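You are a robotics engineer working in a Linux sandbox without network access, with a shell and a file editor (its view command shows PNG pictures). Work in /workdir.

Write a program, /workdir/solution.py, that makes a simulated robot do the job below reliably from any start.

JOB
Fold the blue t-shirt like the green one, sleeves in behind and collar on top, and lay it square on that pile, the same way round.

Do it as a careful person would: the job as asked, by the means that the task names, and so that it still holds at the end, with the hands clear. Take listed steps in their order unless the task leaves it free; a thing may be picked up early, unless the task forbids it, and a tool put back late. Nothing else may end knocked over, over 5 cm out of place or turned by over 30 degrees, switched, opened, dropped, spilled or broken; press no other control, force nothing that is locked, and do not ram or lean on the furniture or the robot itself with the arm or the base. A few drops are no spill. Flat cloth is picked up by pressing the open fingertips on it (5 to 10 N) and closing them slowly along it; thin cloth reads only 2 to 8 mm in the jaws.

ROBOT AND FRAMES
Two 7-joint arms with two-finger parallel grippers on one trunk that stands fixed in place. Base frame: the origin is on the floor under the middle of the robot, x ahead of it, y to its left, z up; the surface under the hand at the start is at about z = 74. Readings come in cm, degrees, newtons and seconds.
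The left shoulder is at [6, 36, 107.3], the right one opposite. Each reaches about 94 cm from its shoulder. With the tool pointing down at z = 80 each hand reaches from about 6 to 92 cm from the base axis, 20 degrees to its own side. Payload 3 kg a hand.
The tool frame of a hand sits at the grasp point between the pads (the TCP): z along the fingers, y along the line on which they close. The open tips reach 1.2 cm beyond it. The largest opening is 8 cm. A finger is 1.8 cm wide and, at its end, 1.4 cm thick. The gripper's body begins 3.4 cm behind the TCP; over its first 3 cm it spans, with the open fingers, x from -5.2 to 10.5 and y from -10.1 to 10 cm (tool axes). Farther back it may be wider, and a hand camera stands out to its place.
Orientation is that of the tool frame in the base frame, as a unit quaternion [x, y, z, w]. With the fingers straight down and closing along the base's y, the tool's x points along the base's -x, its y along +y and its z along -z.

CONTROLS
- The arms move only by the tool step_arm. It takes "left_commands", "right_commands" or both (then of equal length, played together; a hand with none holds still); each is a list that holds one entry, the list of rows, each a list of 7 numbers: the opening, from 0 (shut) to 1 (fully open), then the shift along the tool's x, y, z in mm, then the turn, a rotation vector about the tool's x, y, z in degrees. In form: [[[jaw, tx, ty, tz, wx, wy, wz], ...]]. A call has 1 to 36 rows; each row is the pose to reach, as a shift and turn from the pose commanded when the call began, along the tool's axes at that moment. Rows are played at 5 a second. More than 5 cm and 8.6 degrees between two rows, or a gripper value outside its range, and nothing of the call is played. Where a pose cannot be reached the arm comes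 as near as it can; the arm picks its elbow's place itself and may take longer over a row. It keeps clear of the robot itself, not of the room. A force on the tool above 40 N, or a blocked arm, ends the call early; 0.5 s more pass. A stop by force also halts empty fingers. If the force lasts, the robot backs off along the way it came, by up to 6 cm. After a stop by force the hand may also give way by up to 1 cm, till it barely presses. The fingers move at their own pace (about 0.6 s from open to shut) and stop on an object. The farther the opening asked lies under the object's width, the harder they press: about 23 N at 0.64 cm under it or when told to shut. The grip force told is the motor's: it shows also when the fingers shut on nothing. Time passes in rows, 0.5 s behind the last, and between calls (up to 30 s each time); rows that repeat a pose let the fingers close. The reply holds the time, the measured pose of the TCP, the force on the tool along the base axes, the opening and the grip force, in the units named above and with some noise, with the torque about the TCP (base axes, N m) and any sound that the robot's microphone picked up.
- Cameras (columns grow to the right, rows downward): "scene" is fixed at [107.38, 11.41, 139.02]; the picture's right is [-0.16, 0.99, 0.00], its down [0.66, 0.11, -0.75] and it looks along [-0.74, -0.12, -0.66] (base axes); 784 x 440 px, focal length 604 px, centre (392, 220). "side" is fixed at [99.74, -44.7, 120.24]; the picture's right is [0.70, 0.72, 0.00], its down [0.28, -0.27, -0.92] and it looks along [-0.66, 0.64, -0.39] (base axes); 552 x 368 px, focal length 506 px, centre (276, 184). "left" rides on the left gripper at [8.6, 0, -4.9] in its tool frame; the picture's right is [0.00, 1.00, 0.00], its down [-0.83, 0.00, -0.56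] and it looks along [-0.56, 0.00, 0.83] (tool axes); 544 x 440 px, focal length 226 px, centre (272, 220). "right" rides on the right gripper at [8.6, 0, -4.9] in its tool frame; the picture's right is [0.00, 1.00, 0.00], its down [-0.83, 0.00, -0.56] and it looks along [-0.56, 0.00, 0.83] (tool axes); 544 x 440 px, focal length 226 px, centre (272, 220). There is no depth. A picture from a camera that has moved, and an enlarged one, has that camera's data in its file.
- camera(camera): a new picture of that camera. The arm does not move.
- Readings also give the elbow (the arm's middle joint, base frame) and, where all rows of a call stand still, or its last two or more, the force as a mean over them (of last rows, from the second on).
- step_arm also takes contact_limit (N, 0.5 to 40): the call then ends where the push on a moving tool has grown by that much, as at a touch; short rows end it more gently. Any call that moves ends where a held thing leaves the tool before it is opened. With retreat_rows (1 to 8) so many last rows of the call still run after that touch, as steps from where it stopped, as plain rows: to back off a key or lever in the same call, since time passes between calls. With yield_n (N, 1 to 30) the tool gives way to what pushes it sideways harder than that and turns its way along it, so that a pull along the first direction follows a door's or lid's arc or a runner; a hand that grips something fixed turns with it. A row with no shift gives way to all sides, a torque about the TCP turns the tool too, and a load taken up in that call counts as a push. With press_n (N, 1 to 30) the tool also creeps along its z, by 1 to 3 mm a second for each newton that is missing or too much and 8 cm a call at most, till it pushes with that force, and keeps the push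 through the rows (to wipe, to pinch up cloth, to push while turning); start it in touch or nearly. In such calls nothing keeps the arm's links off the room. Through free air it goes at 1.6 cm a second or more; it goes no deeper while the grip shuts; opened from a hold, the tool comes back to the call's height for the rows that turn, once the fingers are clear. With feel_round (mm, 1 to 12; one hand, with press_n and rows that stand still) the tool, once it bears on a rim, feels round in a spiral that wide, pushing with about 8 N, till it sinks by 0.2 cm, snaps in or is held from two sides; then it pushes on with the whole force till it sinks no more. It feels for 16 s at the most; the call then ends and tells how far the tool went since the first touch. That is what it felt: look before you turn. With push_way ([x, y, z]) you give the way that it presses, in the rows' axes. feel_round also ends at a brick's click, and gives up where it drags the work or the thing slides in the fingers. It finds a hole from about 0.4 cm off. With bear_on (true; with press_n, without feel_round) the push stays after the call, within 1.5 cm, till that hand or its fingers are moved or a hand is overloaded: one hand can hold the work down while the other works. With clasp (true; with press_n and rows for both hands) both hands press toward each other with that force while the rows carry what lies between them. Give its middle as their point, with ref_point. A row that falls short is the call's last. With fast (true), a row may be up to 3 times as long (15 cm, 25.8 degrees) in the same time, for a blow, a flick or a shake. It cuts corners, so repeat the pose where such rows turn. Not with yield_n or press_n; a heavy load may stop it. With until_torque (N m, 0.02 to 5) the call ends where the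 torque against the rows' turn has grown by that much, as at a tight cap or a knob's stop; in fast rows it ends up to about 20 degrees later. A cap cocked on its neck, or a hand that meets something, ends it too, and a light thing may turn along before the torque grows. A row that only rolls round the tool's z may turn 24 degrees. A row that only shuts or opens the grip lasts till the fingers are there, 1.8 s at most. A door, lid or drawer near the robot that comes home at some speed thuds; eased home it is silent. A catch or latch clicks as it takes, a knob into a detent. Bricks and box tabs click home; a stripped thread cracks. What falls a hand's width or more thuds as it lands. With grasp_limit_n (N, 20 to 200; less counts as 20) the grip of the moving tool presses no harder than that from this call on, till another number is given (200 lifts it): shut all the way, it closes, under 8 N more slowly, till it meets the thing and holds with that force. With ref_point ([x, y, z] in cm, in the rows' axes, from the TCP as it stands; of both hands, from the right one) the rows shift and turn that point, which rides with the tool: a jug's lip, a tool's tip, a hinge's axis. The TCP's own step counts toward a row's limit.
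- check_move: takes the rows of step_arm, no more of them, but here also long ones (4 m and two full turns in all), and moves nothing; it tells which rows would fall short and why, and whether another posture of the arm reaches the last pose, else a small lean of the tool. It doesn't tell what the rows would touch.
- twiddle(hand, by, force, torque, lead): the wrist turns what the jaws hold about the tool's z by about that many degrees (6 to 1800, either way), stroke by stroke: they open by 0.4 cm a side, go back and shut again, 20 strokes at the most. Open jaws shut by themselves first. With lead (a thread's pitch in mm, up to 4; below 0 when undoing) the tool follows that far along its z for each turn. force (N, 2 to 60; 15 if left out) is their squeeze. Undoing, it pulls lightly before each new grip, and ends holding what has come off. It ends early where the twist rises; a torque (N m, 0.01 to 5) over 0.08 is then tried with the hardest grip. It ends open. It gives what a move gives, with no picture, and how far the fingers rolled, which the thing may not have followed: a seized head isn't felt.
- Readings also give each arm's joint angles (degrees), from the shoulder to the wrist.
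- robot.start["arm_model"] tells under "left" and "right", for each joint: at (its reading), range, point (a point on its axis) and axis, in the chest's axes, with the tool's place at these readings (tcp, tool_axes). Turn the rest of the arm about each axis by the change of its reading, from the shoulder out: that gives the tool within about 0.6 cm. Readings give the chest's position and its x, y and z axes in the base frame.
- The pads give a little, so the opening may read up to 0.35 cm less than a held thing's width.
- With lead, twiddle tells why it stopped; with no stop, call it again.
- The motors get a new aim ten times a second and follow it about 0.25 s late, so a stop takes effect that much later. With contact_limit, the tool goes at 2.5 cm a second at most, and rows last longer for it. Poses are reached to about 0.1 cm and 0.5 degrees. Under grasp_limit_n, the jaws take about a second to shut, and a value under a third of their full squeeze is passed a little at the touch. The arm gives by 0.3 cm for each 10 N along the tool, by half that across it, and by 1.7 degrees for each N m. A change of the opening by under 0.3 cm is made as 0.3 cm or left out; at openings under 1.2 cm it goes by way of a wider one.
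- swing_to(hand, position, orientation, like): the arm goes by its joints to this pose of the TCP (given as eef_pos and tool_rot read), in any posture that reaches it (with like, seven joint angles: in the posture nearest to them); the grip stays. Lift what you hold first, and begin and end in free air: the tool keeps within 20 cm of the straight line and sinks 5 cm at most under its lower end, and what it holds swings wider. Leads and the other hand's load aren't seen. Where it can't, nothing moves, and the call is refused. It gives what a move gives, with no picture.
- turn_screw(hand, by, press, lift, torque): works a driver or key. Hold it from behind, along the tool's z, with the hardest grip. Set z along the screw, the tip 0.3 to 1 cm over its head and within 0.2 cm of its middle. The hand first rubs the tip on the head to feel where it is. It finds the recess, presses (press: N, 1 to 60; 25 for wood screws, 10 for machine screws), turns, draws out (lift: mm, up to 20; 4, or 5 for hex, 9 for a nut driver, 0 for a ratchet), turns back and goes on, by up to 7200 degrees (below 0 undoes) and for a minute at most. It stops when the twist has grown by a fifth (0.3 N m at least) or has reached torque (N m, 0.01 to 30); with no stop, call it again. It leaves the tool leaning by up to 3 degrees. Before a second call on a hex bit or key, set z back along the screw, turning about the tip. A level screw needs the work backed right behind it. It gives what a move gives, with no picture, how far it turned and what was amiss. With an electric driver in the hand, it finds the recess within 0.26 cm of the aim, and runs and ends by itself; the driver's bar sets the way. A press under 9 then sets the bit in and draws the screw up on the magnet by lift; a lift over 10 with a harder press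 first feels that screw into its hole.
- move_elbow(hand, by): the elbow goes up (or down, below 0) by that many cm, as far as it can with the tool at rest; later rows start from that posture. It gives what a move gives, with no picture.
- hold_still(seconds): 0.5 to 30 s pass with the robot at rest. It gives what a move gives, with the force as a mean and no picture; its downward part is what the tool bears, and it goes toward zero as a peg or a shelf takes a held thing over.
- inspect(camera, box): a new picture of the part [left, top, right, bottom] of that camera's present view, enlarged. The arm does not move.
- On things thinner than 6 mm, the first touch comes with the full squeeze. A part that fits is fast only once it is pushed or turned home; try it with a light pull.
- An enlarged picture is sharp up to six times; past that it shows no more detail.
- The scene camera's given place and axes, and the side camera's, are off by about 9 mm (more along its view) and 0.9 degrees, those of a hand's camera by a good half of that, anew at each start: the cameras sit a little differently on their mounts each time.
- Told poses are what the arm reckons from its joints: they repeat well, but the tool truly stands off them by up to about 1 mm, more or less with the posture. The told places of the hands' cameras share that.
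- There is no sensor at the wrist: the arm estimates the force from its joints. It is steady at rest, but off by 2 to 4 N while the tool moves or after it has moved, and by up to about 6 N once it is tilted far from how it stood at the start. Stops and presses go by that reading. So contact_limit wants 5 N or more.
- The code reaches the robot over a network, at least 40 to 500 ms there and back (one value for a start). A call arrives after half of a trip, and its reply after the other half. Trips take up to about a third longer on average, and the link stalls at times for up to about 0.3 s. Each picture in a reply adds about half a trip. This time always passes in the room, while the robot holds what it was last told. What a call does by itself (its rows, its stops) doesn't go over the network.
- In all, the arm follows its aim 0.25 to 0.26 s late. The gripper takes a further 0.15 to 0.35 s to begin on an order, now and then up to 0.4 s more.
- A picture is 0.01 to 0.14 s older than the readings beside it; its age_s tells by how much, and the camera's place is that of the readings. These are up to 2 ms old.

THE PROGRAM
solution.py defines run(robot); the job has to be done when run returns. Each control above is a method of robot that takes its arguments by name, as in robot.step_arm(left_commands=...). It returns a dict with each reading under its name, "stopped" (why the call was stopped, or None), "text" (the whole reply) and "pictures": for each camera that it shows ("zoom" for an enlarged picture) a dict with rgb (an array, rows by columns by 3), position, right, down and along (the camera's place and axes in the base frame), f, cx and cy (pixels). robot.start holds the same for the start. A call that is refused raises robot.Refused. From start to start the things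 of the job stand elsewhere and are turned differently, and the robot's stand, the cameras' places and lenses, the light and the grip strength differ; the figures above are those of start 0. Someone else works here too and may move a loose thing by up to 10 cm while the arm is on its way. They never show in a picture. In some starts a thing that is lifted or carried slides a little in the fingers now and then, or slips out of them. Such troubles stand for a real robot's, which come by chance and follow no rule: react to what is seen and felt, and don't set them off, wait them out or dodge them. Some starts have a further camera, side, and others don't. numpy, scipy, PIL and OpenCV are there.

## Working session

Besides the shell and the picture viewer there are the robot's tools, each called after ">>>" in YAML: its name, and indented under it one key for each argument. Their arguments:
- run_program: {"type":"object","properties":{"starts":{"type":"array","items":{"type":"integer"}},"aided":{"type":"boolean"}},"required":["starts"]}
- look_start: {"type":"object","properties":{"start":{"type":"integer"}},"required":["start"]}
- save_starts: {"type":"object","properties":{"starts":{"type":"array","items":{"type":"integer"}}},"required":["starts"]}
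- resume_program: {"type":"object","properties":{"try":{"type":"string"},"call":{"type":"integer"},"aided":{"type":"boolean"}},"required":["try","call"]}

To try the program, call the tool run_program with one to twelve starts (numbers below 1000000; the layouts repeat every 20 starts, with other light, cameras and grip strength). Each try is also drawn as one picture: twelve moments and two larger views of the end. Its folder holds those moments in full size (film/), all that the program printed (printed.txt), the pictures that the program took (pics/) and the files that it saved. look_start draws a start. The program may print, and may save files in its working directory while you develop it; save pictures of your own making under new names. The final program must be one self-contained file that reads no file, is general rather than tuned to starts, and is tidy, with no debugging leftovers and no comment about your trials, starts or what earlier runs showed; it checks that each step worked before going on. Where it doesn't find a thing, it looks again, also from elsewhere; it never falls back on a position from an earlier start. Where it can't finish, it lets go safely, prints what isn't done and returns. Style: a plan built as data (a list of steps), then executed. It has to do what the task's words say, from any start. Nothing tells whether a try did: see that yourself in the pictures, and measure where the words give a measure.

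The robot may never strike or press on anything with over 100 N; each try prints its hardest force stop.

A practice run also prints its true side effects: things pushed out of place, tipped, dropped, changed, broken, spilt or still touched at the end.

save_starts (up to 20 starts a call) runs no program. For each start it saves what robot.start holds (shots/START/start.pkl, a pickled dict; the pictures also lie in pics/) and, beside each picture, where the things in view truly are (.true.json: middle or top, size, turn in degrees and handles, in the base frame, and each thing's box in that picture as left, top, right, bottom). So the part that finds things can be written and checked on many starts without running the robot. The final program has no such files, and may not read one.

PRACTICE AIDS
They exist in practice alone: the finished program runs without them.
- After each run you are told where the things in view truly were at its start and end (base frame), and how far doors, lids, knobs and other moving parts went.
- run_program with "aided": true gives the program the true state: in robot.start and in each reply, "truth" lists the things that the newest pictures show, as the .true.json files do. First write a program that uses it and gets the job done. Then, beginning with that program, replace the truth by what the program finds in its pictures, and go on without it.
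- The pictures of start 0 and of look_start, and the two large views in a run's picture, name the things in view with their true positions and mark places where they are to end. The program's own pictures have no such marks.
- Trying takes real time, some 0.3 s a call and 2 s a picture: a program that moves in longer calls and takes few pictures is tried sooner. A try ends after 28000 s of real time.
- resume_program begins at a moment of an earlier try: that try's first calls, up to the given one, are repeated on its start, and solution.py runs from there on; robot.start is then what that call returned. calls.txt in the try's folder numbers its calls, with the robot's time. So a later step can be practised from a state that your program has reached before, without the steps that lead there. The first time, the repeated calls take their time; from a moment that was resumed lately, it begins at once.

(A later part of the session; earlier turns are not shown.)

```bash
cd /workdir; ls runs | tail -20; wc -l src/*.py; for s in 0 1 2 3 4 5 6 9 10 12 16 19; do echo "=== $s"; grep -E "STEP|FAILED|LINE|LAY|CORNERS|HALF|FETCH|Traceback" runs/031_start$s/log.txt | cut -c1-200; done
```

```text
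027_start5
027_start6
027_start7
027_start8
027_start9
028_start0
029_start0
030_start0
031_start0
031_start1
031_start10
031_start12
031_start16
031_start19
031_start2
031_start3
031_start4
031_start5
031_start6
031_start9
  222 src/a_base.py
  106 src/b_see.py
   72 src/c_find.py
  129 src/c_model.py
  312 src/d_unfold.py
  183 src/f_fold.py
 1024 total
=== 0
[    0] STEP look over the table
[    8] STEP draw the shirt out by two opposite corners
[  538] LINE 41.404347597806684
[ 1012] LINE 43.50494224797914
[ 1580] STEP spread it with the print up
[ 1593] LAY Lay(frame=Frame(centre=(93.66922414807081+19.116381136402342j), turn=-130.87352918030388), crease=Frame(centre=(85.76986511209256-0.06879822219692644j), turn=3.750911364692497)) 0.66483330
[ 1593] CORNERS 0.690271575683256 (56.2+3.3999999999999986j) (80.2-19.400000000000006j) [array([36.4-18.j , -4.7+23.6j]), array([37.9+15.j , 28.4+24.7j])]
[ 2013] LAY Lay(frame=Frame(centre=(57.57665611180886+1.0209914732725678j), turn=-2.513974367646398), crease=Frame(centre=(89.52669823962272-0.2837859969214106j), turn=-0.9884357186141892)) 0.41746299
[ 2013] CORNERS 13.943451010427559 (87.4+14.2j) (87.4-18.200000000000003j) [array([29.2+14.5j, 34. +14.6j]), array([30.6-17.9j, 34.3-17.8j])]
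[ 2709] LAY Lay(frame=Frame(centre=(59.80340057762423-5.510255825765785j), turn=5.655887713131477), crease=Frame(centre=(87.15707355257337-6.5842256633327025j), turn=-15.091589094518222)) 0.7766477602
[ 2709] STEP fold it in half
[ 2983] HALF None
[ 2983] FAILED fold it in half the shirt is not folded in half neatly
[ 2993] STEP spread it with the print up
[ 3000] LAY Lay(frame=Frame(centre=(75.3623027752058+9.941222491425265j), turn=-176.2354864894031), crease=Frame(centre=(51.76842449301037+14.525431393177076j), turn=151.64275446771984)) 0.87088127022
[ 3000] CORNERS 32.97480538859262 (56.2+22j) (53.2-5j) [array([18.3-13.3j, 18.9-13.7j]), array([23.1+13.5j, 40.9 +2.3j])]
[ 3000] FAILED spread it with the print up an upper corner is covered
[ 3012] STEP draw the shirt out by two opposite corners
[ 3307] LINE 36.68950803703969
[ 3488] LINE 43.30588874506561
[ 3642] Traceback (most recent call last):
=== 1
[    0] STEP look over the table
[    7] STEP draw the shirt out by two opposite corners
[  526] LINE 40.71412531296725
[  987] LINE 39.824615503479755
[ 1469] LINE 34.7476617918386
[ 1914] LINE 29.192464781172557
[ 1946] FAILED draw the shirt out by two opposite corners the shirt stays tangled
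[ 1955] STEP draw the shirt out by two opposite corners
[ 2255] LINE 32.60490760606446
[ 2464] LINE 43.4442171065379
[ 2744] STEP spread it with the print up
[ 2756] LAY Lay(frame=Frame(centre=(70.89253033275718+22.375202822804063j), turn=-97.62781496572654), crease=Frame(centre=(67.80609388828816+2.5057720941493864j), turn=173.39650712357158)) 1.646522675
[ 2756] FAILED spread it with the print up the shirt does not lie flat enough to tell its corners
[ 2765] STEP draw the shirt out by two opposite corners
[ 2973] LINE 39.026657556085944
[ 3254] LINE 36.382413333917256
[ 3432] LINE 39.60252517201397
[ 3605] Traceback (most recent call last):
=== 2
[    0] STEP look over the table
[    8] STEP draw the shirt out by two opposite corners
[  407] LINE 42.06376112522512
[  830] LINE 44.32335727356402
[ 1330] STEP spread it with the print up
[ 1351] LAY Lay(frame=Frame(centre=(98.96308223511755+15.27046198843976j), turn=-141.05498180518128), crease=Frame(centre=(86.39964384959416-1.1296745417409353j), turn=-1.1170163624124)) 0.59972256294
[ 1351] CORNERS 1.2004477082705831 (59.4+6.418485410793579j) (78.6-19.98151458920642j) [array([36.3-18.j, -5.2+17.j]), array([38. +14.6j, 26.6+24.2j])]
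[ 1865] LAY Lay(frame=Frame(centre=(53.672353406809194+3.8299285905685356j), turn=-8.175394550339064), crease=Frame(centre=(87.64877314074751+0.48274640378141664j), turn=-2.514294191696556)) 0.4535881
[ 1865] CORNERS 11.386155161568112 (86.4+13.618485410793578j) (85.2-15.181514589206422j) [array([31. +14.3j, 34.6+14.7j]), array([33.9-14.3j, 37.4-14.j ])]
[ 2568] LAY Lay(frame=Frame(centre=(45.34311327396167-4.375962395111182j), turn=7.301677633532194), crease=Frame(centre=(57.829230505616785-2.5888510854447513j), turn=-172.71257718204077)) 0.947607284
[ 2568] CORNERS 2.926487077980351 (81.6+14.21848541079358j) (84.6-13.98151458920642j) [array([ 38.3+13.8j, -13.1+13.8j]), array([ 37.7-14.5j, -12.5-14.5j])]
[ 2886] LAY Lay(frame=Frame(centre=(58.83716295018887+2.4008628333588233j), turn=-5.940792535610825), crease=Frame(centre=(88.90548934967218-0.9745655534763403j), turn=-6.40751183373925)) 0.6900762277
[ 2886] CORNERS 14.913474992404842 (82.8+18.41848541079358j) (80.4-18.781514589206424j) [array([22.2+18.4j, 38.6+18.3j]), array([23.6-18.8j, 36.6-18.9j])]
[ 3455] LAY Lay(frame=Frame(centre=(59.464732275536804-1.7297423460954022j), turn=3.7816438713923617), crease=Frame(centre=(89.51712567803486+0.473769661115365j), turn=2.895877718404304)) 0.6473695147
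[ 3455] CORNERS 17.058742256988463 (81.6+18.41848541079358j) (87-12.781514589206424j) [array([23.4+18.6j, 37.4+18.4j]), array([26.7-12.8j, 33.1-12.9j])]
[ 3455] FAILED spread it with the print up an upper corner is covered
[ 3466] STEP draw the shirt out by two opposite corners
[ 3611] Traceback (most recent call last):
=== 3
[    0] STEP look over the table
[    8] STEP draw the shirt out by two opposite corners
[  404] LINE 38.96100614717233
[ 1114] LINE 42.809811959409494
[ 1607] STEP spread it with the print up
[ 1619] LAY Lay(frame=Frame(centre=(101.11975845928768+17.29816009074638j), turn=-135.82613482338454), crease=Frame(centre=(90.18675699343781-0.2917335589104075j), turn=1.433550026968255)) 0.669920501
[ 1620] CORNERS 2.2336728317386054 (62.19999999999999+4.600000000000001j) (82.6-19.400000000000006j) [array([36.8-18.j , -4.2+19.8j]), array([38.9+13.4j, 27. +24.4j])]
[ 2020] LAY Lay(frame=Frame(centre=(57.57653875582963+2.1840856132383513j), turn=-5.259576028441444), crease=Frame(centre=(90.70690466868457+0.40093357348891373j), turn=-0.5549394030592553)) 0.5452892
[ 2021] CORNERS 16.086056111844712 (87.39999999999999+13.599999999999998j) (87.39999999999999-14j) [array([28.7+14.1j, 35.5+14.7j]), array([31.2-13.4j, 37.5-12.9j])]
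[ 2376] FAILED spread it with the print up a hand fell short of its pose
[ 2379] LET GO FAILED a hand fell short of its pose
[ 2379] STEP draw the shirt out by two opposite corners
[ 2708] LINE 45.983040351851464
[ 2918] STEP spread it with the print up
[ 2928] LAY Lay(frame=Frame(centre=(102.74648617881645+16.4126161752815j), turn=-137.1931887738292), crease=Frame(centre=(90.57462117206262-1.2742418881057525j), turn=-2.7312782482983886)) 0.574247611
[ 2929] CORNERS 4.811791189955727 (63.399999999999984+5.799999999999997j) (80.79999999999998-17.6j) [array([36.1-19.j , -2.4+20.3j]), array([39.2+10.j , 26.6+22.9j])]
[ 3196] LAY Lay(frame=Frame(centre=(58.24466072310917-1.1382400541902147j), turn=0.13322514599599344), crease=Frame(centre=(90.67305776466647-0.8281166443866833j), turn=-0.09733750619636396)) 0.738254
[ 3196] CORNERS 16.62413627327537 (87.39999999999999+15.399999999999999j) (87.39999999999999-14j) [array([29.2+16.5j, 35.8+16.4j]), array([29.1-12.9j, 35.6-13.j ])]
[ 3457] FAILED spread it with the print up a hand fell short of its pose
[ 3461] LET GO FAILED a hand fell short of its pose
[ 3461] STEP draw the shirt out by two opposite corners
[ 3648] Traceback (most recent call last):
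=== 4
[    0] STEP look over the table
[    8] STEP draw the shirt out by two opposite corners
[  460] LINE 38.90347028222547
[  941] LINE 45.209291080484775
[ 1409] STEP spread it with the print up
[ 1427] LAY Lay(frame=Frame(centre=(100.23448077603831+21.25236306809329j), turn=-141.4116398159946), crease=Frame(centre=(87.16852140336185+4.139271383623757j), turn=-4.066306882594713)) 0.6683327850
[ 1427] CORNERS 1.7358770101339025 (60.79999999999999+11.42284707357701j) (78.19999999999999-13.177152926422991j) [array([37. -16.9j, -2.5+19.4j]), array([38.7+13.2j, 27.3+23.6j])]
[ 1875] LAY Lay(frame=Frame(centre=(53.34815199642624+10.442222151429029j), turn=-9.420705978482772), crease=Frame(centre=(87.54765621573215+6.249801820098663j), turn=-2.5549433892803775)) 0.561290219
[ 1875] CORNERS 10.224819190232887 (87.19999999999999+18.622847073577013j) (85.39999999999999-9.57715292642299j) [array([32.1+13.6j, 33.8+13.8j]), array([34.9-14.5j, 37.8-14.2j])]
[ 2569] LAY Lay(frame=Frame(centre=(73.91011428240019-10.862335356920855j), turn=93.49349963499924), crease=Frame(centre=(72.65748807736072+19.84688400844511j), turn=91.74300343101861)) 0.919602006142
[ 2569] CORNERS 21.67691825069598 (85.99999999999999+16.822847073577012j) (57.79999999999998+15.622847073577013j) [array([26.9-13.8j, 33.8-14.j ]), array([27.4+14.5j, 35. +14.2j])]
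[ 2569] FAILED spread it with the print up an upper corner is covered
[ 2583] STEP draw the shirt out by two opposite corners
[ 2753] LINE 45.01599715656646
[ 2939] STEP spread it with the print up
[ 2950] LAY Lay(frame=Frame(centre=(74.62795491494423-13.6544642649195j), turn=66.42637367410299), crease=Frame(centre=(86.1599057752725+6.871677329231475j), turn=5.94149057803386)) 0.4042260334772212
[ 2950] CORNERS 10.35380799343421 (72.79999999999998+26.422847073577014j) (63.19999999999999+6.622847073577013j) [array([36. +17.7j, 47.1 -1.9j]), array([14. +18.6j, 36.5-21.2j])]
[ 3267] LAY Lay(frame=Frame(centre=(55.38816414558032+9.792814781137618j), turn=-3.328168117737249), crease=Frame(centre=(88.69590477231714+7.485150872505708j), turn=-3.1164230830826596)) 0.4557477737
[ 3267] CORNERS 10.770778388677247 (88.39999999999999+22.822847073577012j) (85.99999999999999-10.177152926422991j) [array([32.2+14.9j, 34.5+14.9j]), array([31.7-18.2j, 35.2-18.1j])]
[ 3717] Traceback (most recent call last):
=== 5
[    0] STEP look over the table
[    9] STEP draw the shirt out by two opposite corners
[  487] LINE 37.64943558673888
[ 1012] LINE 40.61773011875479
[ 1609] LINE 37.856571424258696
[ 2001] LINE 40.66103786181558
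[ 2288] STEP spread it with the print up
[ 2297] LAY Lay(frame=Frame(centre=(101.39660189516545+34.13601823870023j), turn=-141.88653342395034), crease=Frame(centre=(87.7511841783164+16.91837670723008j), turn=-4.229251847025719)) 0.8221695727
[ 2297] CORNERS 4.515593337305345 (61.39999999999999+25.849999999999998j) (77+1.8499999999999943j) [array([36.6-18.2j, -3.2+18.1j]), array([39.1+10.3j, 24.9+23.3j])]
[ 2497] LAY Lay(frame=Frame(centre=(53.56133911180103+15.658088606701208j), turn=-1.6537749387069596), crease=Frame(centre=(86.94588844155898+15.87610449484748j), turn=0.9681806526540762)) 0.653146671
[ 2497] STEP fold it in half
[ 2738] HALF Frame(centre=(52.38715243833124+14.015550755939527j), turn=2.350822492111547)
[ 2738] STEP bring the pile within reach of both hands
[ 2743] FETCH Frame(centre=(66.2570990044415-16.824783835099062j), turn=-1.0) 0.0 -0.0
[ 2743] STEP lay the shirt on the pile with the sleeves behind
[ 2747] HALF Frame(centre=(52.35338293184209+13.997814808852736j), turn=2.5448043798130584)
[ 3184] STEP check the fold
[ 3199] STEP put the pile back
[ 3199] STEP check the fold
=== 6
[    0] STEP look over the table
[    7] STEP draw the shirt out by two opposite corners
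[  505] LINE 41.923740291152455
[  987] LINE 44.15699265122117
[ 1505] STEP spread it with the print up
[ 1523] LAY Lay(frame=Frame(centre=(99.89573331215848+17.841240106553393j), turn=-136.95394065008054), crease=Frame(centre=(87.3516638026496+0.5889809648049669j), turn=2.4475133565690426)) 0.675402818
[ 1523] CORNERS 2.2441950810169384 (61.00000000000001+5.914402690726817j) (80.2-18.08559730927319j) [array([36.6-17.8j, -3.1+16.1j]), array([38.9+12.8j, 26.9+23.1j])]
[ 1935] LAY Lay(frame=Frame(centre=(70.84307490806216+18.44822806173924j), turn=-96.09933914111105), crease=Frame(centre=(68.2555283620319-12.335746700445446j), turn=-95.75998285700643)) 0.90403693138
[ 1936] CORNERS 18.61551149491043 (54.400000000000006-7.885597309273187j) (85-12.685597309273184j) [array([27.9-13.6j, 34. -13.5j]), array([29.5+17.4j, 32.1+17.4j])]
[ 1936] FAILED spread it with the print up an upper corner is covered
[ 1947] STEP draw the shirt out by two opposite corners
[ 2248] LINE 30.751910509755326
[ 2460] LINE 34.24733566279281
[ 2728] LINE 41.86884283091665
[ 2930] STEP spread it with the print up
[ 2940] LAY Lay(frame=Frame(centre=(98.99606766472786-14.282694390349544j), turn=135.78199989008834), crease=Frame(centre=(86.93297534513793+2.761973190153648j), turn=2.2769457454752273)) 0.6707707180
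[ 2941] CORNERS 4.1783238891896195 (83.2+21.514402690726815j) (60.400000000000006-1.8855973092731872j) [array([36.3-14.6j, 32.2-19.j ]), array([36.3+18.j , -0.4-20.7j])]
[ 3198] LAY Lay(frame=Frame(centre=(56.745555567483024+2.167896284355642j), turn=-3.134508855571397), crease=Frame(centre=(89.2898911020371+0.6324244048238647j), turn=-2.8055048453363867)) 0.532336578
[ 3198] CORNERS 13.932852974511594 (88+16.114402690726813j) (86.80000000000001-13.285597309273186j) [array([30.4+15.6j, 34.5+15.7j]), array([30.9-13.8j, 34.5-13.8j])]
[ 3695] Traceback (most recent call last):
=== 9
[    0] STEP look over the table
[    8] STEP draw the shirt out by two opposite corners
[  434] LINE 35.07819835738432
[  952] LINE 33.95585369269929
[ 1480] LINE 38.47492690051535
[ 1894] LINE 45.32284192325102
[ 2185] STEP spread it with the print up
[ 2201] LAY Lay(frame=Frame(centre=(95.68413128419007+14.457423026414807j), turn=-135.7443388466527), crease=Frame(centre=(85.30704231187393-3.2233726667788445j), turn=3.162791091824942)) 0.4327077253
[ 2201] CORNERS 0.8404167685089428 (56.59999999999999+2.999999999999993j) (78.79999999999998-22.800000000000004j) [array([36. -19.1j, -6.7+18.2j]), array([38.1+14.9j, 26.7+24.9j])]
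[ 2430] LAY Lay(frame=Frame(centre=(56.623397499721555-2.9663464358901415j), turn=-2.814890688439931), crease=Frame(centre=(88.87866488583052-4.050887823084556j), turn=-0.6968975504284809)) 0.45424435
[ 2431] CORNERS 14.352816054665237 (86.6+10.799999999999994j) (87.19999999999999-19.20000000000001j) [array([29.3+15.2j, 34.2+15.4j]), array([31.3-14.7j, 34.3-14.6j])]
[ 3039] LAY Lay(frame=Frame(centre=(44.96127328688526-5.999870903144562j), turn=6.776998214013162), crease=Frame(centre=(59.901052643925986-4.111955372142939j), turn=-173.2065111462786)) 1.10765802034
[ 3039] FAILED spread it with the print up the shirt does not lie flat enough to tell its corners
[ 3050] STEP draw the shirt out by two opposite corners
[ 3257] LINE 43.96089171070123
[ 3434] STEP spread it with the print up
[ 3445] LAY Lay(frame=Frame(centre=(99.47683850106162+12.67454697918128j), turn=-136.51319129973217), crease=Frame(centre=(87.09781145083468-4.79607138903519j), turn=0.8545748573577351)) 0.69760241248
[ 3445] CORNERS 3.619586997562947 (60.79999999999999+0.5999999999999943j) (78.79999999999998-22.800000000000004j) [array([36.4-17.9j, -2.2+17.7j]), array([39.4+11.5j, 26.8+23.1j])]
[ 3603] Traceback (most recent call last):
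=== 10
[    0] STEP look over the table
[    7] STEP draw the shirt out by two opposite corners
[  427] LINE 31.216021527414416
[  908] LINE 39.801507509138396
[ 1333] LINE 43.05624228843014
[ 1719] STEP spread it with the print up
[ 1735] LAY Lay(frame=Frame(centre=(103.8956012128443-9.665487749549442j), turn=140.22173674899216), crease=Frame(centre=(90.16888144899562+5.8580409089527326j), turn=1.6267800365652894)) 0.8816060562
[ 1735] CORNERS 4.635776533076751 (81+23.414246262536963j) (64.19999999999999+0.014246262536957488j) [array([38.8-10.8j, 25.8-22.2j]), array([36.7+18.j , -2.5-16.6j])]
[ 2048] LAY Lay(frame=Frame(centre=(77.44582693446148-22.70309611750319j), turn=108.27414184610109), crease=Frame(centre=(74.9771020372339-11.205885103006807j), turn=-81.31117919399861)) 0.38940060683
[ 2048] CORNERS 7.626816485872828 (84+17.414246262536963j) (57.599999999999994+9.614246262536959j) [array([ 36. -18.8j, -17.1 -9.8j]), array([36.9 +8.7j, -8.9+16.4j])]
[ 2354] LAY Lay(frame=Frame(centre=(111.50192040847384-4.673618972431438j), turn=160.21982867065412), crease=Frame(centre=(89.91955773427888+1.2813998508128546j), turn=-5.136699822414962)) 1.121444327
[ 2354] FAILED spread it with the print up the shirt does not lie flat enough to tell its corners
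[ 2363] STEP draw the shirt out by two opposite corners
[ 2538] LINE 34.857997647598744
[ 2753] LINE 41.08138264469686
[ 2924] LINE 35.80949594730426
[ 3161] LINE 41.72529209005013
[ 3379] STEP spread it with the print up
[ 3390] LAY Lay(frame=Frame(centre=(88.05743604264092-17.184815506679286j), turn=60.92798737312751), crease=Frame(centre=(96.04321348185425-3.903272690605896j), turn=-25.817593556280734)) 1.4385520379
[ 3390] FAILED spread it with the print up the shirt does not lie flat enough to tell its corners
[ 3400] STEP draw the shirt out by two opposite corners
[ 3638] LINE 37.889312477267254
[ 3638] Traceback (most recent call last):
=== 12
[    0] STEP look over the table
[    8] STEP draw the shirt out by two opposite corners
[  530] LINE 35.92881851661699
[ 1076] LINE 41.040955154577
[ 1559] LINE 42.02332685545018
[ 2072] STEP spread it with the print up
[ 2084] LAY Lay(frame=Frame(centre=(96.92292766327081-11.09942452911806j), turn=139.64753365099216), crease=Frame(centre=(84.16927133286904+5.251710649694367j), turn=4.916154768869544)) 0.686440500995
[ 2084] CORNERS 4.876476695348751 (74+21.745446964374672j) (57.19999999999999-2.254553035625328j) [array([38.7-10.2j, 26.5-22.6j]), array([36. +19.j , -2.7-20.1j])]
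[ 2359] LAY Lay(frame=Frame(centre=(53.21572169815169+3.264608971716939j), turn=5.42555667364033), crease=Frame(centre=(86.74079173420192+4.954764646721785j), turn=1.567706579644053)) 0.62381890088429
[ 2359] STEP fold it in half
[ 2553] HALF Frame(centre=(52.3269906323185+8.49322827092205j), turn=-3.270487923183566)
[ 2553] STEP bring the pile within reach of both hands
[ 2560] FETCH Frame(centre=(68.7903846398683-35.1850290129793j), turn=-22.5) 14.0 19.5
[ 2581] FETCH Frame(centre=(71.37865100911485-22.300854891663324j), turn=-1.0) 1.0 -2.0
[ 2581] STEP lay the shirt on the pile with the sleeves behind
[ 2585] HALF Frame(centre=(52.38339114064599+8.474301866141998j), turn=-3.122130462115706)
[ 2917] STEP check the fold
[ 2930] STEP put the pile back
[ 2998] STEP check the fold
=== 16
[    0] STEP look over the table
[    8] STEP draw the shirt out by two opposite corners
[  413] LINE 36.08545413320997
[  949] LINE 33.73603414748094
[ 1389] LINE 41.677331968349414
[ 1875] STEP spread it with the print up
[ 1886] LAY Lay(frame=Frame(centre=(102.64735115139469-22.626667663311835j), turn=135.9460557372164), crease=Frame(centre=(88.79484060851253-7.080258348941196j), turn=0.9800521336423795)) 1.1046997481
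[ 1886] FAILED spread it with the print up the shirt does not lie flat enough to tell its corners
[ 1896] STEP draw the shirt out by two opposite corners
[ 2268] LINE 39.026657556085944
[ 2469] LINE 35.145981278092094
[ 2674] LINE 35.28229017510059
[ 2913] LINE 35.005142479355804
[ 2930] FAILED draw the shirt out by two opposite corners the shirt stays tangled
[ 2942] STEP draw the shirt out by two opposite corners
[ 3165] LINE 39.81256083197865
[ 3388] LINE 37.52012793155162
[ 3634] LINE 35.773733380792116
[ 3634] Traceback (most recent call last):
=== 19
[    0] STEP look over the table
[    8] STEP draw the shirt out by two opposite corners
[  413] LINE 36.444478319767455
[  879] LINE 44.38062640387132
[ 1353] STEP spread it with the print up
[ 1365] LAY Lay(frame=Frame(centre=(97.58219682561219+17.460816148549092j), turn=-137.28060013366564), crease=Frame(centre=(87.71637574298715-0.19915630830458497j), turn=2.294648022954395)) 0.63693548
[ 1365] CORNERS 0.5235636054417909 (58.6+5.799999999999997j) (83.2-20.6j) [array([36.6-17.9j, -7.4+19.5j]), array([36.4+18.2j, 28.3+25.1j])]
[ 1815] LAY Lay(frame=Frame(centre=(58.32784805339375-0.24326357324057768j), turn=2.5716191116489426), crease=Frame(centre=(90.2657159196028+1.1068592952589298j), turn=2.60312787958956)) 0.23688817686
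[ 1815] CORNERS 13.851704445885842 (88+16.599999999999998j) (88-17.6j) [array([30.4+15.5j, 33.5+15.5j]), array([28.9-18.7j, 35.1-18.7j])]
[ 2524] LAY Lay(frame=Frame(centre=(48.95224727300099-4.365945059585754j), turn=5.972537924009487), crease=Frame(centre=(63.16679784679789-2.3542019428077188j), turn=-173.62567086414975)) 0.9934853969
[ 2524] CORNERS 4.102528404487062 (85.60000000000001+13.599999999999998j) (86.80000000000001-12.800000000000004j) [array([38.3+14.1j, -9.8+13.7j]), array([36.8-12.3j, -7.9-12.6j])]
[ 2830] LAY Lay(frame=Frame(centre=(77.50866247794232+20.078748082049565j), turn=-111.6308296842327), crease=Frame(centre=(66.52085929569668-10.774934678361738j), turn=-112.20272079006996)) 0.64927270
[ 2830] CORNERS 14.087516615285068 (55-2j) (80.80000000000001-16.400000000000006j) [array([28.8-12.8j, 36.4-12.9j]), array([32.7+16.5j, 33.1+16.5j])]
[ 3057] LAY Lay(frame=Frame(centre=(75.09957777812488+22.96046610125945j), turn=-96.61868612677432), crease=Frame(centre=(74.54711924798237+18.098823571044434j), turn=83.37367003394397)) 0.85313414694
[ 3057] CORNERS 2.9490964559766253 (54.400000000000006-11.600000000000001j) (84.4-16.400000000000006j) [array([ 36.7-16.6j, -26.9-16.6j]), array([ 38. +13.8j, -28.2+13.8j])]
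[ 3247] FAILED spread it with the print up the shirt does not come to lie flat
[ 3261] STEP draw the shirt out by two opposite corners
[ 3415] LINE 23.88388578100306
[ 3643] Traceback (most recent call last):
```

```bash
cd /workdir; cat src/a_base.py src/b_see.py
```

```text
"""Fold the blue t-shirt like the green one and leave it square on the pile.

Units are cm, degrees and newtons. Places on the table are complex numbers x + iy.
"""
from collections import namedtuple

import cv2
import numpy as np
from scipy import ndimage, optimize, stats
from scipy.spatial.transform import Rotation

HANDS = ("left", "right")
SIDE = {"left": 1, "right": -1}
OTHER = {"left": "right", "right": "left"}
SHOULDER = {"left": np.array([6.0, 36.0, 107.3]), "right": np.array([6.0, -36.0, 107.3])}
TABLE = 74.0
PILE_TOP = TABLE + 4.2
TOUCH = 1.6  # height of the TCP over a surface on which the fingertips rest
UP = np.array([0.0, 0.0, 1.0])


class Failed(Exception):
    """A step did not do what it should."""


# ---------------------------------------------------------------- geometry

def cis(degrees):
    return np.exp(1j * np.radians(degrees))


def heading(vector):
    return np.degrees(np.angle(vector))


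def wrap(degrees, period=360):
    return (degrees + period / 2) % period - period / 2


def at(place, z):
    return np.array([place.real, place.imag, z], float)


def flat(point):
    return complex(point[0], point[1])


def tool(spin, lean=0.0, toward=None):
    """Fingers down, the camera opposite the heading spin, the tips leaning toward a heading."""
    toward = np.radians(spin if toward is None else toward)
    tilt = Rotation.from_rotvec(np.radians(lean) * np.array([np.sin(toward), -np.cos(toward), 0.0]))
    return tilt * Rotation.from_euler("z", spin, degrees=True) * Rotation.from_quat([0, 1, 0, 0])


def bearing(hand, place):
    return heading(place - flat(SHOULDER[hand]))


def spare_reach(hand, point, rot):
    """How much farther the wrist could be from the shoulder in this pose."""
    axis = rot.apply(UP)
    span = point - 20.7 * axis - SHOULDER[hand]
    along = span @ axis
    return 71.9 - np.hypot(np.linalg.norm(span - along * axis) - 8.8, along)


def within_reach(hand, point, rot, spare=2.0):
    """The orientation rot, leaned away from the shoulder as far as the point calls for."""
    away = np.radians(bearing(hand, flat(point)))
    axis = np.array([np.sin(away), -np.cos(away), 0.0])
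    options = [Rotation.from_rotvec(np.radians(lean) * axis) * rot for lean in range(0, 56, 2)]
    return max(options, key=lambda option: min(spare_reach(hand, point, option), spare))


Way = namedtuple("Way", "point rot jaw", defaults=(None, None, None))


def way(hand, place, z, rot, jaw=None):
    point = at(place, z)
    return Way(point, within_reach(hand, point, rot), jaw)


def radial(hand, place, z, lean=0.0, jaw=None):
    """A pose whose jaws close across the line from the shoulder."""
    return way(hand, place, z, tool(bearing(hand, place), lean), jaw)


# ---------------------------------------------------------------- the robot

class Rig:
    """Moves the hands through poses in the base frame and takes corrected pictures."""

    def __init__(self, robot):
        self.robot = robot
        self.state = robot.start
        self.aim = {hand: self.pose(hand) for hand in HANDS}
        self.jaw = {hand: 0.0 if self.width(hand) < 1.5 else min(self.width(hand) / 8, 1.0) for hand in HANDS}
        self.mount = {hand: (np.zeros(3), 0.0) for hand in HANDS}

    def pose(self, hand):
        return np.array(self.state[hand + "_eef_pos"], float), Rotation.from_quat(self.state[hand + "_tool_rot"])

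    def point(self, hand):
        return self.pose(hand)[0]

    def width(self, hand):
        return self.state[hand + "_gripper_width"]

    def holds(self, hand):
        return self.jaw[hand] == 0 and self.width(hand) > 0.06

    def require_hold(self, *hands):
        for hand in hands:
            if not self.holds(hand):
                raise Failed(f"the {hand} hand has no cloth")

    def call(self, name, **arguments):
        try:
            self.state = getattr(self.robot, name)(**arguments)
        except self.robot.Refused as refusal:
            raise Failed(f"{name} was refused: {refusal}") from None

    def rows(self, tracks):
        rows = {}
        for hand, track in tracks.items():
            point, rot = self.aim[hand]
            rows[hand + "_commands"] = [[
                np.r_[w.jaw or 0, rot.inv().apply(w.point - point) * 10,
                      (rot.inv() * w.rot).as_rotvec(degrees=True)].tolist() for w in track]]
        return rows

    def can_follow(self, ways):
        """Whether the hands could go through these waypoints."""
        try:
            return "short" not in self.robot.check_move(**self.rows(ways))["text"]
        except self.robot.Refused:
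            return False

    def play(self, tracks, may_stop=False, **options):
        """Play one list of poses per hand, all of one length."""
        for first in range(0, len(next(iter(tracks.values()))), 36):
            rows = self.rows({hand: track[first:first + 36] for hand, track in tracks.items()})
            self.call("step_arm", **rows, **options)
            stopped, worst = self.state["stopped"], 0.0
            for hand, track in tracks.items():
                last = track[first:first + 36][-1]
                miss = np.linalg.norm(self.point(hand) - last.point)
                worst = max(worst, miss)
                follows = not stopped and "press_n" not in options and miss < 0.8
                self.aim[hand] = (last.point, last.rot) if follows else self.pose(hand)
                if not stopped or self.jaw[hand] > 0:
                    self.jaw[hand] = last.jaw
            if stopped and may_stop:
                return
            if stopped:
                raise Failed(f"the arm was stopped: {stopped}")
            if worst > 2.5 and "press_n" not in options:
                raise Failed("a hand fell short of its pose")

    def move(self, ways, step=4.5, **options):
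        """Go through each hand's waypoints, the hands keeping time with each other."""
        now = {hand: Way(*self.aim[hand], self.jaw[hand]) for hand in ways}
        tracks = {hand: [] for hand in ways}
        for index in range(max(map(len, ways.values()))):
            goal = {}
            for hand, points in ways.items():
                given = points[min(index, len(points) - 1)]
                goal[hand] = Way(*(old if new is None else new for old, new in zip(now[hand], given)))
            turn = {hand: (now[hand].rot.inv() * goal[hand].rot).as_rotvec() for hand in ways}
            count = int(max(max(np.linalg.norm(goal[hand].point - now[hand].point) / step,
                                np.degrees(np.linalg.norm(turn[hand])) / 8) for hand in ways)) + 1
            for hand in ways:
                a, b = now[hand], goal[hand]
                tracks[hand] += [Way(a.point + (b.point - a.point) * t, a.rot * Rotation.from_rotvec(turn[hand] * t),
                                     a.jaw * (1 - t) + b.jaw * t) for t in np.arange(1, count + 1) / count]
            now = goal
        self.play(tracks, **options)

    def swing(self, hand, goal):
        """Go to a pose in free air, in a posture with the elbow up and a little outward."""
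        away = bearing(hand, flat(goal.point))
        inward = wrap(-SIDE[hand] * (heading(flat(goal.rot.apply([0, 1, 0]))) - 90 - away) - 40) + 40
        like = [-SIDE[hand] * away - 35, 25, 35, 100, -20, 60, np.clip(15 - inward, -150, 150)]
        try:
            self.call("swing_to", hand=hand, position=goal.point.tolist(),
                      orientation=goal.rot.as_quat().tolist(), like=like)
        except Failed:
            self.move({hand: [goal]})
        self.aim[hand] = self.pose(hand)
        if self.state["stopped"]:
            raise Failed(f"the arm was stopped: {self.state['stopped']}")
        if goal.jaw is not None and abs(goal.jaw - self.jaw[hand]) > 0.01:
            self.move({hand: [Way(jaw=goal.jaw)]})

    def pinch(self, spots, surface=TABLE, opening=0.55, force=7.5, hover=0.3):
        """Press the open fingertips on the cloth and close them; spots maps hands to (place, rot)."""
        self.move({hand: [Way(at(place, surface + 9), rot, opening), Way(at(place, surface + TOUCH + hover))]
                   for hand, (place, rot) in spots.items()})
        for jaws in ([opening] * 3 + [opening / 2, 0, 0], [0, 0], [0, 0]):
            self.play({hand: [Way(*self.aim[hand], jaw) for jaw in jaws] for hand in spots},
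                      may_stop=True, press_n=force)
            if not self.state["stopped"]:
                return
        raise Failed(f"the pinch was stopped: {self.state['stopped']}")

    def picture(self, hand, around=None):
        """A picture of the hand's camera, enlarged to the given points if there are any."""
        if around is None:
            return self.corrected(hand, self.robot.camera(camera=hand)["pictures"][hand])
        point, rot = self.pose(hand)
        lens = dict(position=point + rot.apply([8.6, 0, -4.9]), right=rot.apply([0, 1, 0]),
                    down=rot.apply([-0.83, 0, -0.56]), along=rot.apply([-0.56, 0, 0.83]), f=226, cx=272, cy=220)
        pixels = project(lens, np.array(around))
        box = np.clip(np.r_[pixels.min(0), pixels.max(0)], 0, [544, 440] * 2).astype(int).tolist()
        return self.corrected(hand, self.robot.inspect(camera=hand, box=box)["pictures"]["zoom"])

    def corrected(self, hand, picture):
        shift, roll = self.mount[hand]
        right, down, along = (np.array(picture[key], float) for key in ("right", "down", "along"))
        return dict(picture, position=picture["position"] + shift @ [right, down, along],
                    right=right + roll * down, down=down - roll * right, along=along)


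# ---------------------------------------------------------------- pictures

def project(picture, points):
    offset = points - np.asarray(picture["position"])
    depth = np.maximum(offset @ picture["along"], 1e-3)
    return np.stack([picture["cx"] + picture["f"] * (offset @ picture["right"]) / depth,
                     picture["cy"] + picture["f"] * (offset @ picture["down"]) / depth], -1)


def mount_error(pictures):
    """Shift and roll of a hand's camera on its mount, from where it shows the open finger pads."""
    bright = np.max([cv2.GaussianBlur(p["rgb"].max(2).astype(np.float32), (0, 0), 0.8) for p in pictures], 0)
    corners = []
    for left in (70, 304):
        window = cv2.resize(bright[250:400, left:left + 170], None, fx=4, fy=4, interpolation=cv2.INTER_CUBIC)
        smooth = cv2.blur(window, (81, 81))
        seed = np.unravel_index(smooth.argmin(), smooth.shape)
        dark = window < 0.67 * smooth[seed] + 0.33 * np.percentile(window, 75)
        labels = ndimage.label(cv2.morphologyEx(dark.astype(np.uint8), cv2.MORPH_OPEN, np.ones((9, 9))))[0]
        rows, columns = np.nonzero(labels == labels[seed])
        columns = columns[rows < rows.min() + 180]
        corners.append((left + (columns.max() + 1 if left < 272 else columns.min()) / 4, 250 + rows.min() / 4))
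    (u0, v0), (u1, v1) = corners
    depth = 226 * 8 / max(u1 - u0, 1)
    shift = np.array([-((u0 + u1) / 2 - 272) * depth / 226,
                      3.22 - ((v0 + v1) / 2 - 220) * (depth - 0.5) / 226, 9.85 - depth])
    roll = (v0 - v1) / max(u1 - u0, 1)
    if np.linalg.norm(shift) > 2 or abs(roll) > 0.04:
        return None
    return shift + [roll * 3.22, 0, 0], roll


def colours(rgb):
    """Masks of the blue cloth, its red print, the green cloth and the wooden top."""
    red, green, blue = np.moveaxis(cv2.GaussianBlur(rgb, (0, 0), 0.7).astype(np.float32) + 4, -1, 0)
    return dict(blue=(blue > 1.12 * red) & (blue > 0.93 * green),
                print=(red > 1.75 * green) & (blue > 0.75 * green) & (red > 90),
                green=(green > 1.04 * red) & (green > 1.2 * blue),
                wood=(red > 1.33 * blue) & (green > 1.13 * blue) & (red >= green))


def largest(mask, opening=3):
    """The largest blob of a mask with its holes filled."""
    mask = cv2.morphologyEx(mask.astype(np.uint8), cv2.MORPH_OPEN, np.ones((opening, opening)))
    labels, count = ndimage.label(mask)
    if not count:
        return mask > 0
    return ndimage.binary_fill_holes(labels == np.bincount(labels.ravel())[1:].argmax() + 1)


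class Plan:
    """A picture laid flat on the level z: x runs up its rows and y to the left along its columns."""
    CELL = 0.2

    def __init__(self, picture, centre, z, half=(30, 40)):
        self.picture, self.z, self.corner = picture, z, centre + complex(*half)
        rows, columns = np.indices([round(2 * h / self.CELL) for h in half])
        self.places = self.corner - self.CELL * (rows + 1j * columns)
        points = np.stack([self.places.real, self.places.imag, np.full(rows.shape, z)], -1)
        pixels = project(picture, points).astype(np.float32) - 0.5
        self.rgb = cv2.remap(picture["rgb"], pixels[..., 0], pixels[..., 1], cv2.INTER_LINEAR)
        across, down = np.moveaxis((pixels - [picture["cx"], picture["cy"]]) / picture["f"], -1, 0)
        fingers = (down > 0.21) & (abs(across) > 0.28)
        self.seen = ndimage.binary_erosion(self.rgb.any(2) & ~fingers, iterations=6, border_value=1)
        self.masks = colours(self.rgb)
        self.shirt = largest(self.masks["blue"] | self.masks["print"])
        self.print = self.masks["print"] & self.shirt

    def sample(self, image, places):
        index = (self.corner - np.asarray(places)) / self.CELL
        return ndimage.map_coordinates(np.asarray(image, np.float32), [index.real, index.imag],
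                                       order=1, mode="nearest")

    def area(self, mask):
        return np.count_nonzero(mask) * self.CELL ** 2

    def depth_in(self, mask):
        """Distance of each cell from the mask's outline, above 0 inside."""
        return (ndimage.distance_transform_edt(mask) - ndimage.distance_transform_edt(~mask)) * self.CELL


Frame = namedtuple("Frame", "centre turn")
Box = namedtuple("Box", "frame length width")


def world(frame, local):
    return frame.centre + cis(frame.turn) * local


def local(frame, place):
    return (place - frame.centre) / cis(frame.turn)


def fit_box(places, turn):
    """The rectangle round a blob, its length within 45 degrees of the heading turn."""
    def spread(angle):
        spot = places / cis(angle)
        return np.percentile(spot.real, [3, 97]), np.percentile(spot.imag, [3, 97])

    for span, count in ((42, 29), (3, 13)):
        turn = min(turn + np.linspace(-span, span, count), key=lambda a: np.ptp(spread(a), axis=1).prod())
    along, across = spread(turn)
    return Box(Frame(complex(along.mean(), across.mean()) * cis(turn), turn),
               np.ptp(along) / 0.94, np.ptp(across) / 0.94)
```

```bash
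cd /workdir; cat src/c_find.py src/c_model.py
```

```text
# ---------------------------------------------------------------- finding things

PILE = complex(22.9, 18.9)  # length and width of a folded shirt


def outline_points(frame, size, spacing=1.0):
    along, across = np.meshgrid(np.arange(-0.5, 0.501, spacing / size.real) * size.real,
                                np.arange(-0.5, 0.501, spacing / size.imag) * size.imag)
    return world(frame, (along + 1j * across).ravel())


def find_pile(plan):
    """The frame of the green shirt, its heading toward the collar."""
    green = largest(plan.masks["green"], 5)
    if not 280 < plan.area(green) < 430:
        return None
    box = fit_box(plan.places[green], 0)
    if box.width > box.length:
        box = fit_box(plan.places[green], box.frame.turn - np.copysign(90, box.frame.turn))
    if abs(box.length - 20.4) > 2 or abs(box.width - 17.2) > 1.5:
        return None
    lines = cv2.morphologyEx(cv2.GaussianBlur(plan.rgb[..., 1], (0, 0), 1.2), cv2.MORPH_BLACKHAT, np.ones((11, 11)))
    ribbing = [plan.sample(lines, outline_points(Frame(world(box.frame, end), box.frame.turn), 6 + 10j, 0.2)).mean()
               for end in (5.5, -5.5)]
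    frame = box.frame if ribbing[0] > 0.7 * ribbing[1] else Frame(box.frame.centre, wrap(box.frame.turn + 180))
    return Frame(world(frame, PILE.real / 2 - box.length / 2), frame.turn)


def find_edge(plan):
    """The x of the table's near edge, where it runs across in front of the robot."""
    bright = cv2.GaussianBlur(plan.rgb[..., 1].astype(np.float32), (0, 0), 6, sigmaY=0.8)
    valid = plan.seen[:-4] & plan.seen[4:] & ~plan.shirt[:-4] & ~plan.shirt[4:]
    drop = np.where(valid, np.log((bright[:-4] + 5) / (bright[4:] + 5)), np.nan)
    xs = plan.places[2:-2, 0].real
    rows = np.flatnonzero((xs < 65) & (valid.sum(1) > 80))
    if not len(rows):
        return None
    strength = np.nanpercentile(drop[rows], 40, axis=1)
    return xs[rows[strength.argmax()]] if strength.max() > 0.04 else None


def find_others(plan, edge):
    """Places on the table that are taken by something other than the shirts."""
    red, _, blue = np.moveaxis(cv2.GaussianBlur(plan.rgb, (0, 0), 1.5).astype(np.float32) + 4, -1, 0)
    warmth = (red - blue) / (red + blue)
    cloth = ndimage.binary_dilation(plan.masks["blue"] | plan.masks["green"] | plan.shirt, iterations=12)
    region = plan.seen & ~cloth & (plan.places.real > edge + 2)
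    warmth /= np.median(warmth[region])
    labels, count = ndimage.label(ndimage.binary_opening(region & (warmth < 0.62), np.ones((7, 7))))
    contrast = cv2.morphologyEx(warmth, cv2.MORPH_GRADIENT, np.ones((7, 7)))
    other = np.zeros_like(region)
    for blob in (labels == index + 1 for index in range(count)):
        rim = ndimage.binary_dilation(blob) & ~blob & region
        glare = not rim.any() or np.median(contrast[rim]) < 0.2 or np.percentile(red[blob], 3) > 250
        if not glare:
            other |= blob
    return plan.places[::4, ::4][ndimage.binary_dilation(other, iterations=8)[::4, ::4]]


def outline(plan, centre, toward, spread):
    """The straight piece of the shirt's outline that lies from centre toward a heading.

    Returns a frame on it that points outward, and how far the outline strays from it.
    """
    frame, across, steps = Frame(centre, toward), np.linspace(-spread, spread, 25), np.arange(0, 40, 0.1)
    inside = np.array([plan.sample(plan.shirt, world(frame, steps + 1j * offset)) > 0.5 for offset in across])
    reach = steps[np.argmin(inside, axis=1)]
    slope = stats.theilslopes(reach, across)[0]
    distance = np.median(reach - slope * across)
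    stray = np.percentile(abs(reach - slope * across - distance), 90)
    return Frame(world(frame, distance), wrap(toward - np.degrees(np.arctan(slope)))), stray


# ---------------------------------------------------------------- the shirt's shape
# A point of the shirt is its distance from the hem + i times its distance from the middle.

CUT = np.array([16j, 28.5 + 16j, 26 + 19.7j, 34.8 + 25.3j, 40.5 + 16j, 45 + 5.7j, 43.7 + 3j])
CUT = np.r_[CUT, CUT[::-1].conj()]
RIM = np.concatenate([np.linspace(a, b, int(abs(b - a) / 3) + 1, endpoint=False)
                      for a, b in zip(CUT, np.roll(CUT, -1))])
PRINT = 23.3  # where the print begins


def cut_distances():
    inside = np.zeros((600, 600), np.uint8)
    cv2.fillPoly(inside, [np.round(np.c_[CUT.imag * 4 + 300, CUT.real * 4 + 200]).astype(np.int32)], 1)
    return (ndimage.distance_transform_edt(1 - inside) - ndimage.distance_transform_edt(inside)) / 4


CUT_DISTANCES = cut_distances()


def off_shirt(points):
    """How far points lie outside the flat shirt, below 0 inside."""
    return ndimage.map_coordinates(CUT_DISTANCES, [points.real * 4 + 200, points.imag * 4 + 300],
                                   order=1, mode="nearest")


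def mirrored(crease, places):
    return world(crease, -np.conj(local(crease, places)))


class Lay(namedtuple("Lay", "frame crease")):
    """A flat shirt whose part beyond a crease is turned back; the crease's frame points outward."""

    def place(self, points):
        places = world(self.frame, points)
        return np.where(local(self.crease, places).real > 0, mirrored(self.crease, places), places)

    def layers(self, places):
        return local(self.frame, places), local(self.frame, mirrored(self.crease, places))

    def off(self, places):
        return np.maximum(np.minimum(*map(off_shirt, self.layers(places))), local(self.crease, places).real)


def fit_lay(plan, edge):
    """The once-creased shirt that best matches the outline seen, and its mean miss."""
    contour = max(cv2.findContours(plan.shirt.astype(np.uint8), cv2.RETR_EXTERNAL, cv2.CHAIN_APPROX_NONE)[0], key=len)
    hull = cv2.approxPolyDP(cv2.convexHull(contour), 8, True)[:, 0]
    hull, rim = plan.places[hull[:, 1], hull[:, 0]], plan.places[contour[::12, 0, 1], contour[::12, 0, 0]]
    centre, floor = plan.places[plan.shirt].mean(), np.where(rim.real > edge + 1, -np.inf, 0)
    past_edge = plan.places.real < edge + 1
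    hanging = past_edge & ndimage.binary_dilation((plan.shirt & past_edge).any(0), iterations=10)
    beyond = np.clip(-plan.depth_in(plan.shirt | hanging), 0, None)

    def build(x, y, turn, distance, toward):
        return Lay(Frame(x + 1j * y - 24 * cis(turn), turn), Frame(centre + distance * cis(toward), toward))

    def misses(values):
        lay = build(*values)
        return np.concatenate([np.maximum(lay.off(rim), floor), plan.sample(beyond, lay.place(RIM))], -1)

    def cost(miss):
        return np.log1p(miss ** 2).mean(-1)

    steps = np.arange(-15, 16, 3.0)
    x, y, turn = (grid.reshape(-1, 1) for grid in np.meshgrid(steps + centre.real, steps + centre.imag,
                                                              np.arange(-180, 180, 8.0)))
    guesses = []
    for a, b in sorted(zip(hull, np.roll(hull, 1)), key=lambda side: -abs(side[0] - side[1]))[:3]:
        normal = 1j * (b - a) / abs(b - a)
        normal *= np.sign(((a - centre) / normal).real)
        crease = [((a - centre) / normal).real - 0.7, heading(normal)]
        order = np.argsort(cost(misses([x, y, turn, *crease]) / 2))[:24:2]
        guesses += [[x[i, 0], y[i, 0], turn[i, 0], *crease] for i in order]
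    fits = [optimize.least_squares(misses, guess, loss="cauchy", x_scale=[1, 1, 3, 1, 3], max_nfev=25)
            for guess in guesses]
    best = min(fits, key=lambda fit: fit.cost)
    lay = build(*best.x)
    if local(lay.crease, world(lay.frame, 24)).real > 0:
        turn = wrap(2 * lay.crease.turn + 180 - lay.frame.turn)
        lay = Lay(Frame(mirrored(lay.crease, lay.frame.centre), turn), lay.crease)
    return Lay(Frame(lay.frame.centre, wrap(lay.frame.turn)), lay.crease), np.minimum(abs(best.fun), 4).mean()


def upper_corner_misses(lay, places, side):
    """For each place, how far the cloth that a pinch there would catch is from a shoulder and its sleeve."""
    seam = np.linspace(complex(38.5, 14 * side), complex(35, 21 * side), 8)
    extra = 0.12 * abs(np.arange(8) - 4)
    layers = lay.layers(places)
    outside = [off_shirt(points) for points in layers]
    misses = [((abs(points[:, None] - seam) + extra).min(1)) * np.clip(2.5 - off, 0, 1)
              for points, off in zip(layers, outside)]
    return np.where(np.minimum(*outside) < 0.5, np.maximum(*misses), 99)


def find_body(plan, lay, edge):
    """The frame at the middle of the hem of a shirt whose body lies flat with the hem near, or None."""
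    if abs(lay.frame.turn) > 25:
        return None
    low = max(2.0, local(lay.frame, complex(edge, lay.frame.centre.imag)).real + 2 + 0.3 * abs(lay.frame.turn))
    if low > 17:
        return None
    waist = world(lay.frame, (low + 23) / 2)
    (left, left_stray), (right, right_stray) = (
        outline(plan, waist, lay.frame.turn + 90 * side, (23 - low) / 2) for side in (1, -1))
    turns = np.array([wrap(left.turn - 90), wrap(right.turn + 90)])
    if not 29.8 < abs(left.centre - right.centre) < 34.5 or max(left_stray, right_stray) > 0.8 or np.ptp(turns) > 10:
        return None
    middle = Frame((left.centre + right.centre) / 2, turns.mean())
    hem, stray = outline(plan, middle.centre, middle.turn + 180, 11)
    if hem.centre.real > edge + 1.5 and (stray > 1.2 or abs(wrap(hem.turn - middle.turn - 180)) > 8):
        return None
    along = local(middle, lay.frame.centre).real
    if plan.area(plan.print) > 1.5:
        along = np.percentile(local(middle, plan.places[plan.print]).real, 0.5) - PRINT
    return Frame(world(middle, along), middle.turn)


def find_half(plan):
    """The frame at the middle of the cross fold of a shirt that is folded in half, or None."""
    if plan.area(plan.print) < 25:
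        return None
    fold, stray = outline(plan, plan.places[plan.print].mean(), 180, 12)
    frame = Frame(fold.centre, wrap(fold.turn - 180))
    length = np.percentile(local(frame, plan.places[plan.shirt]).real, 99.9)
    if stray > 1.0 or abs(frame.turn) > 20 or abs(length - PILE.real) > 2.2:
        return None
    return frame
```

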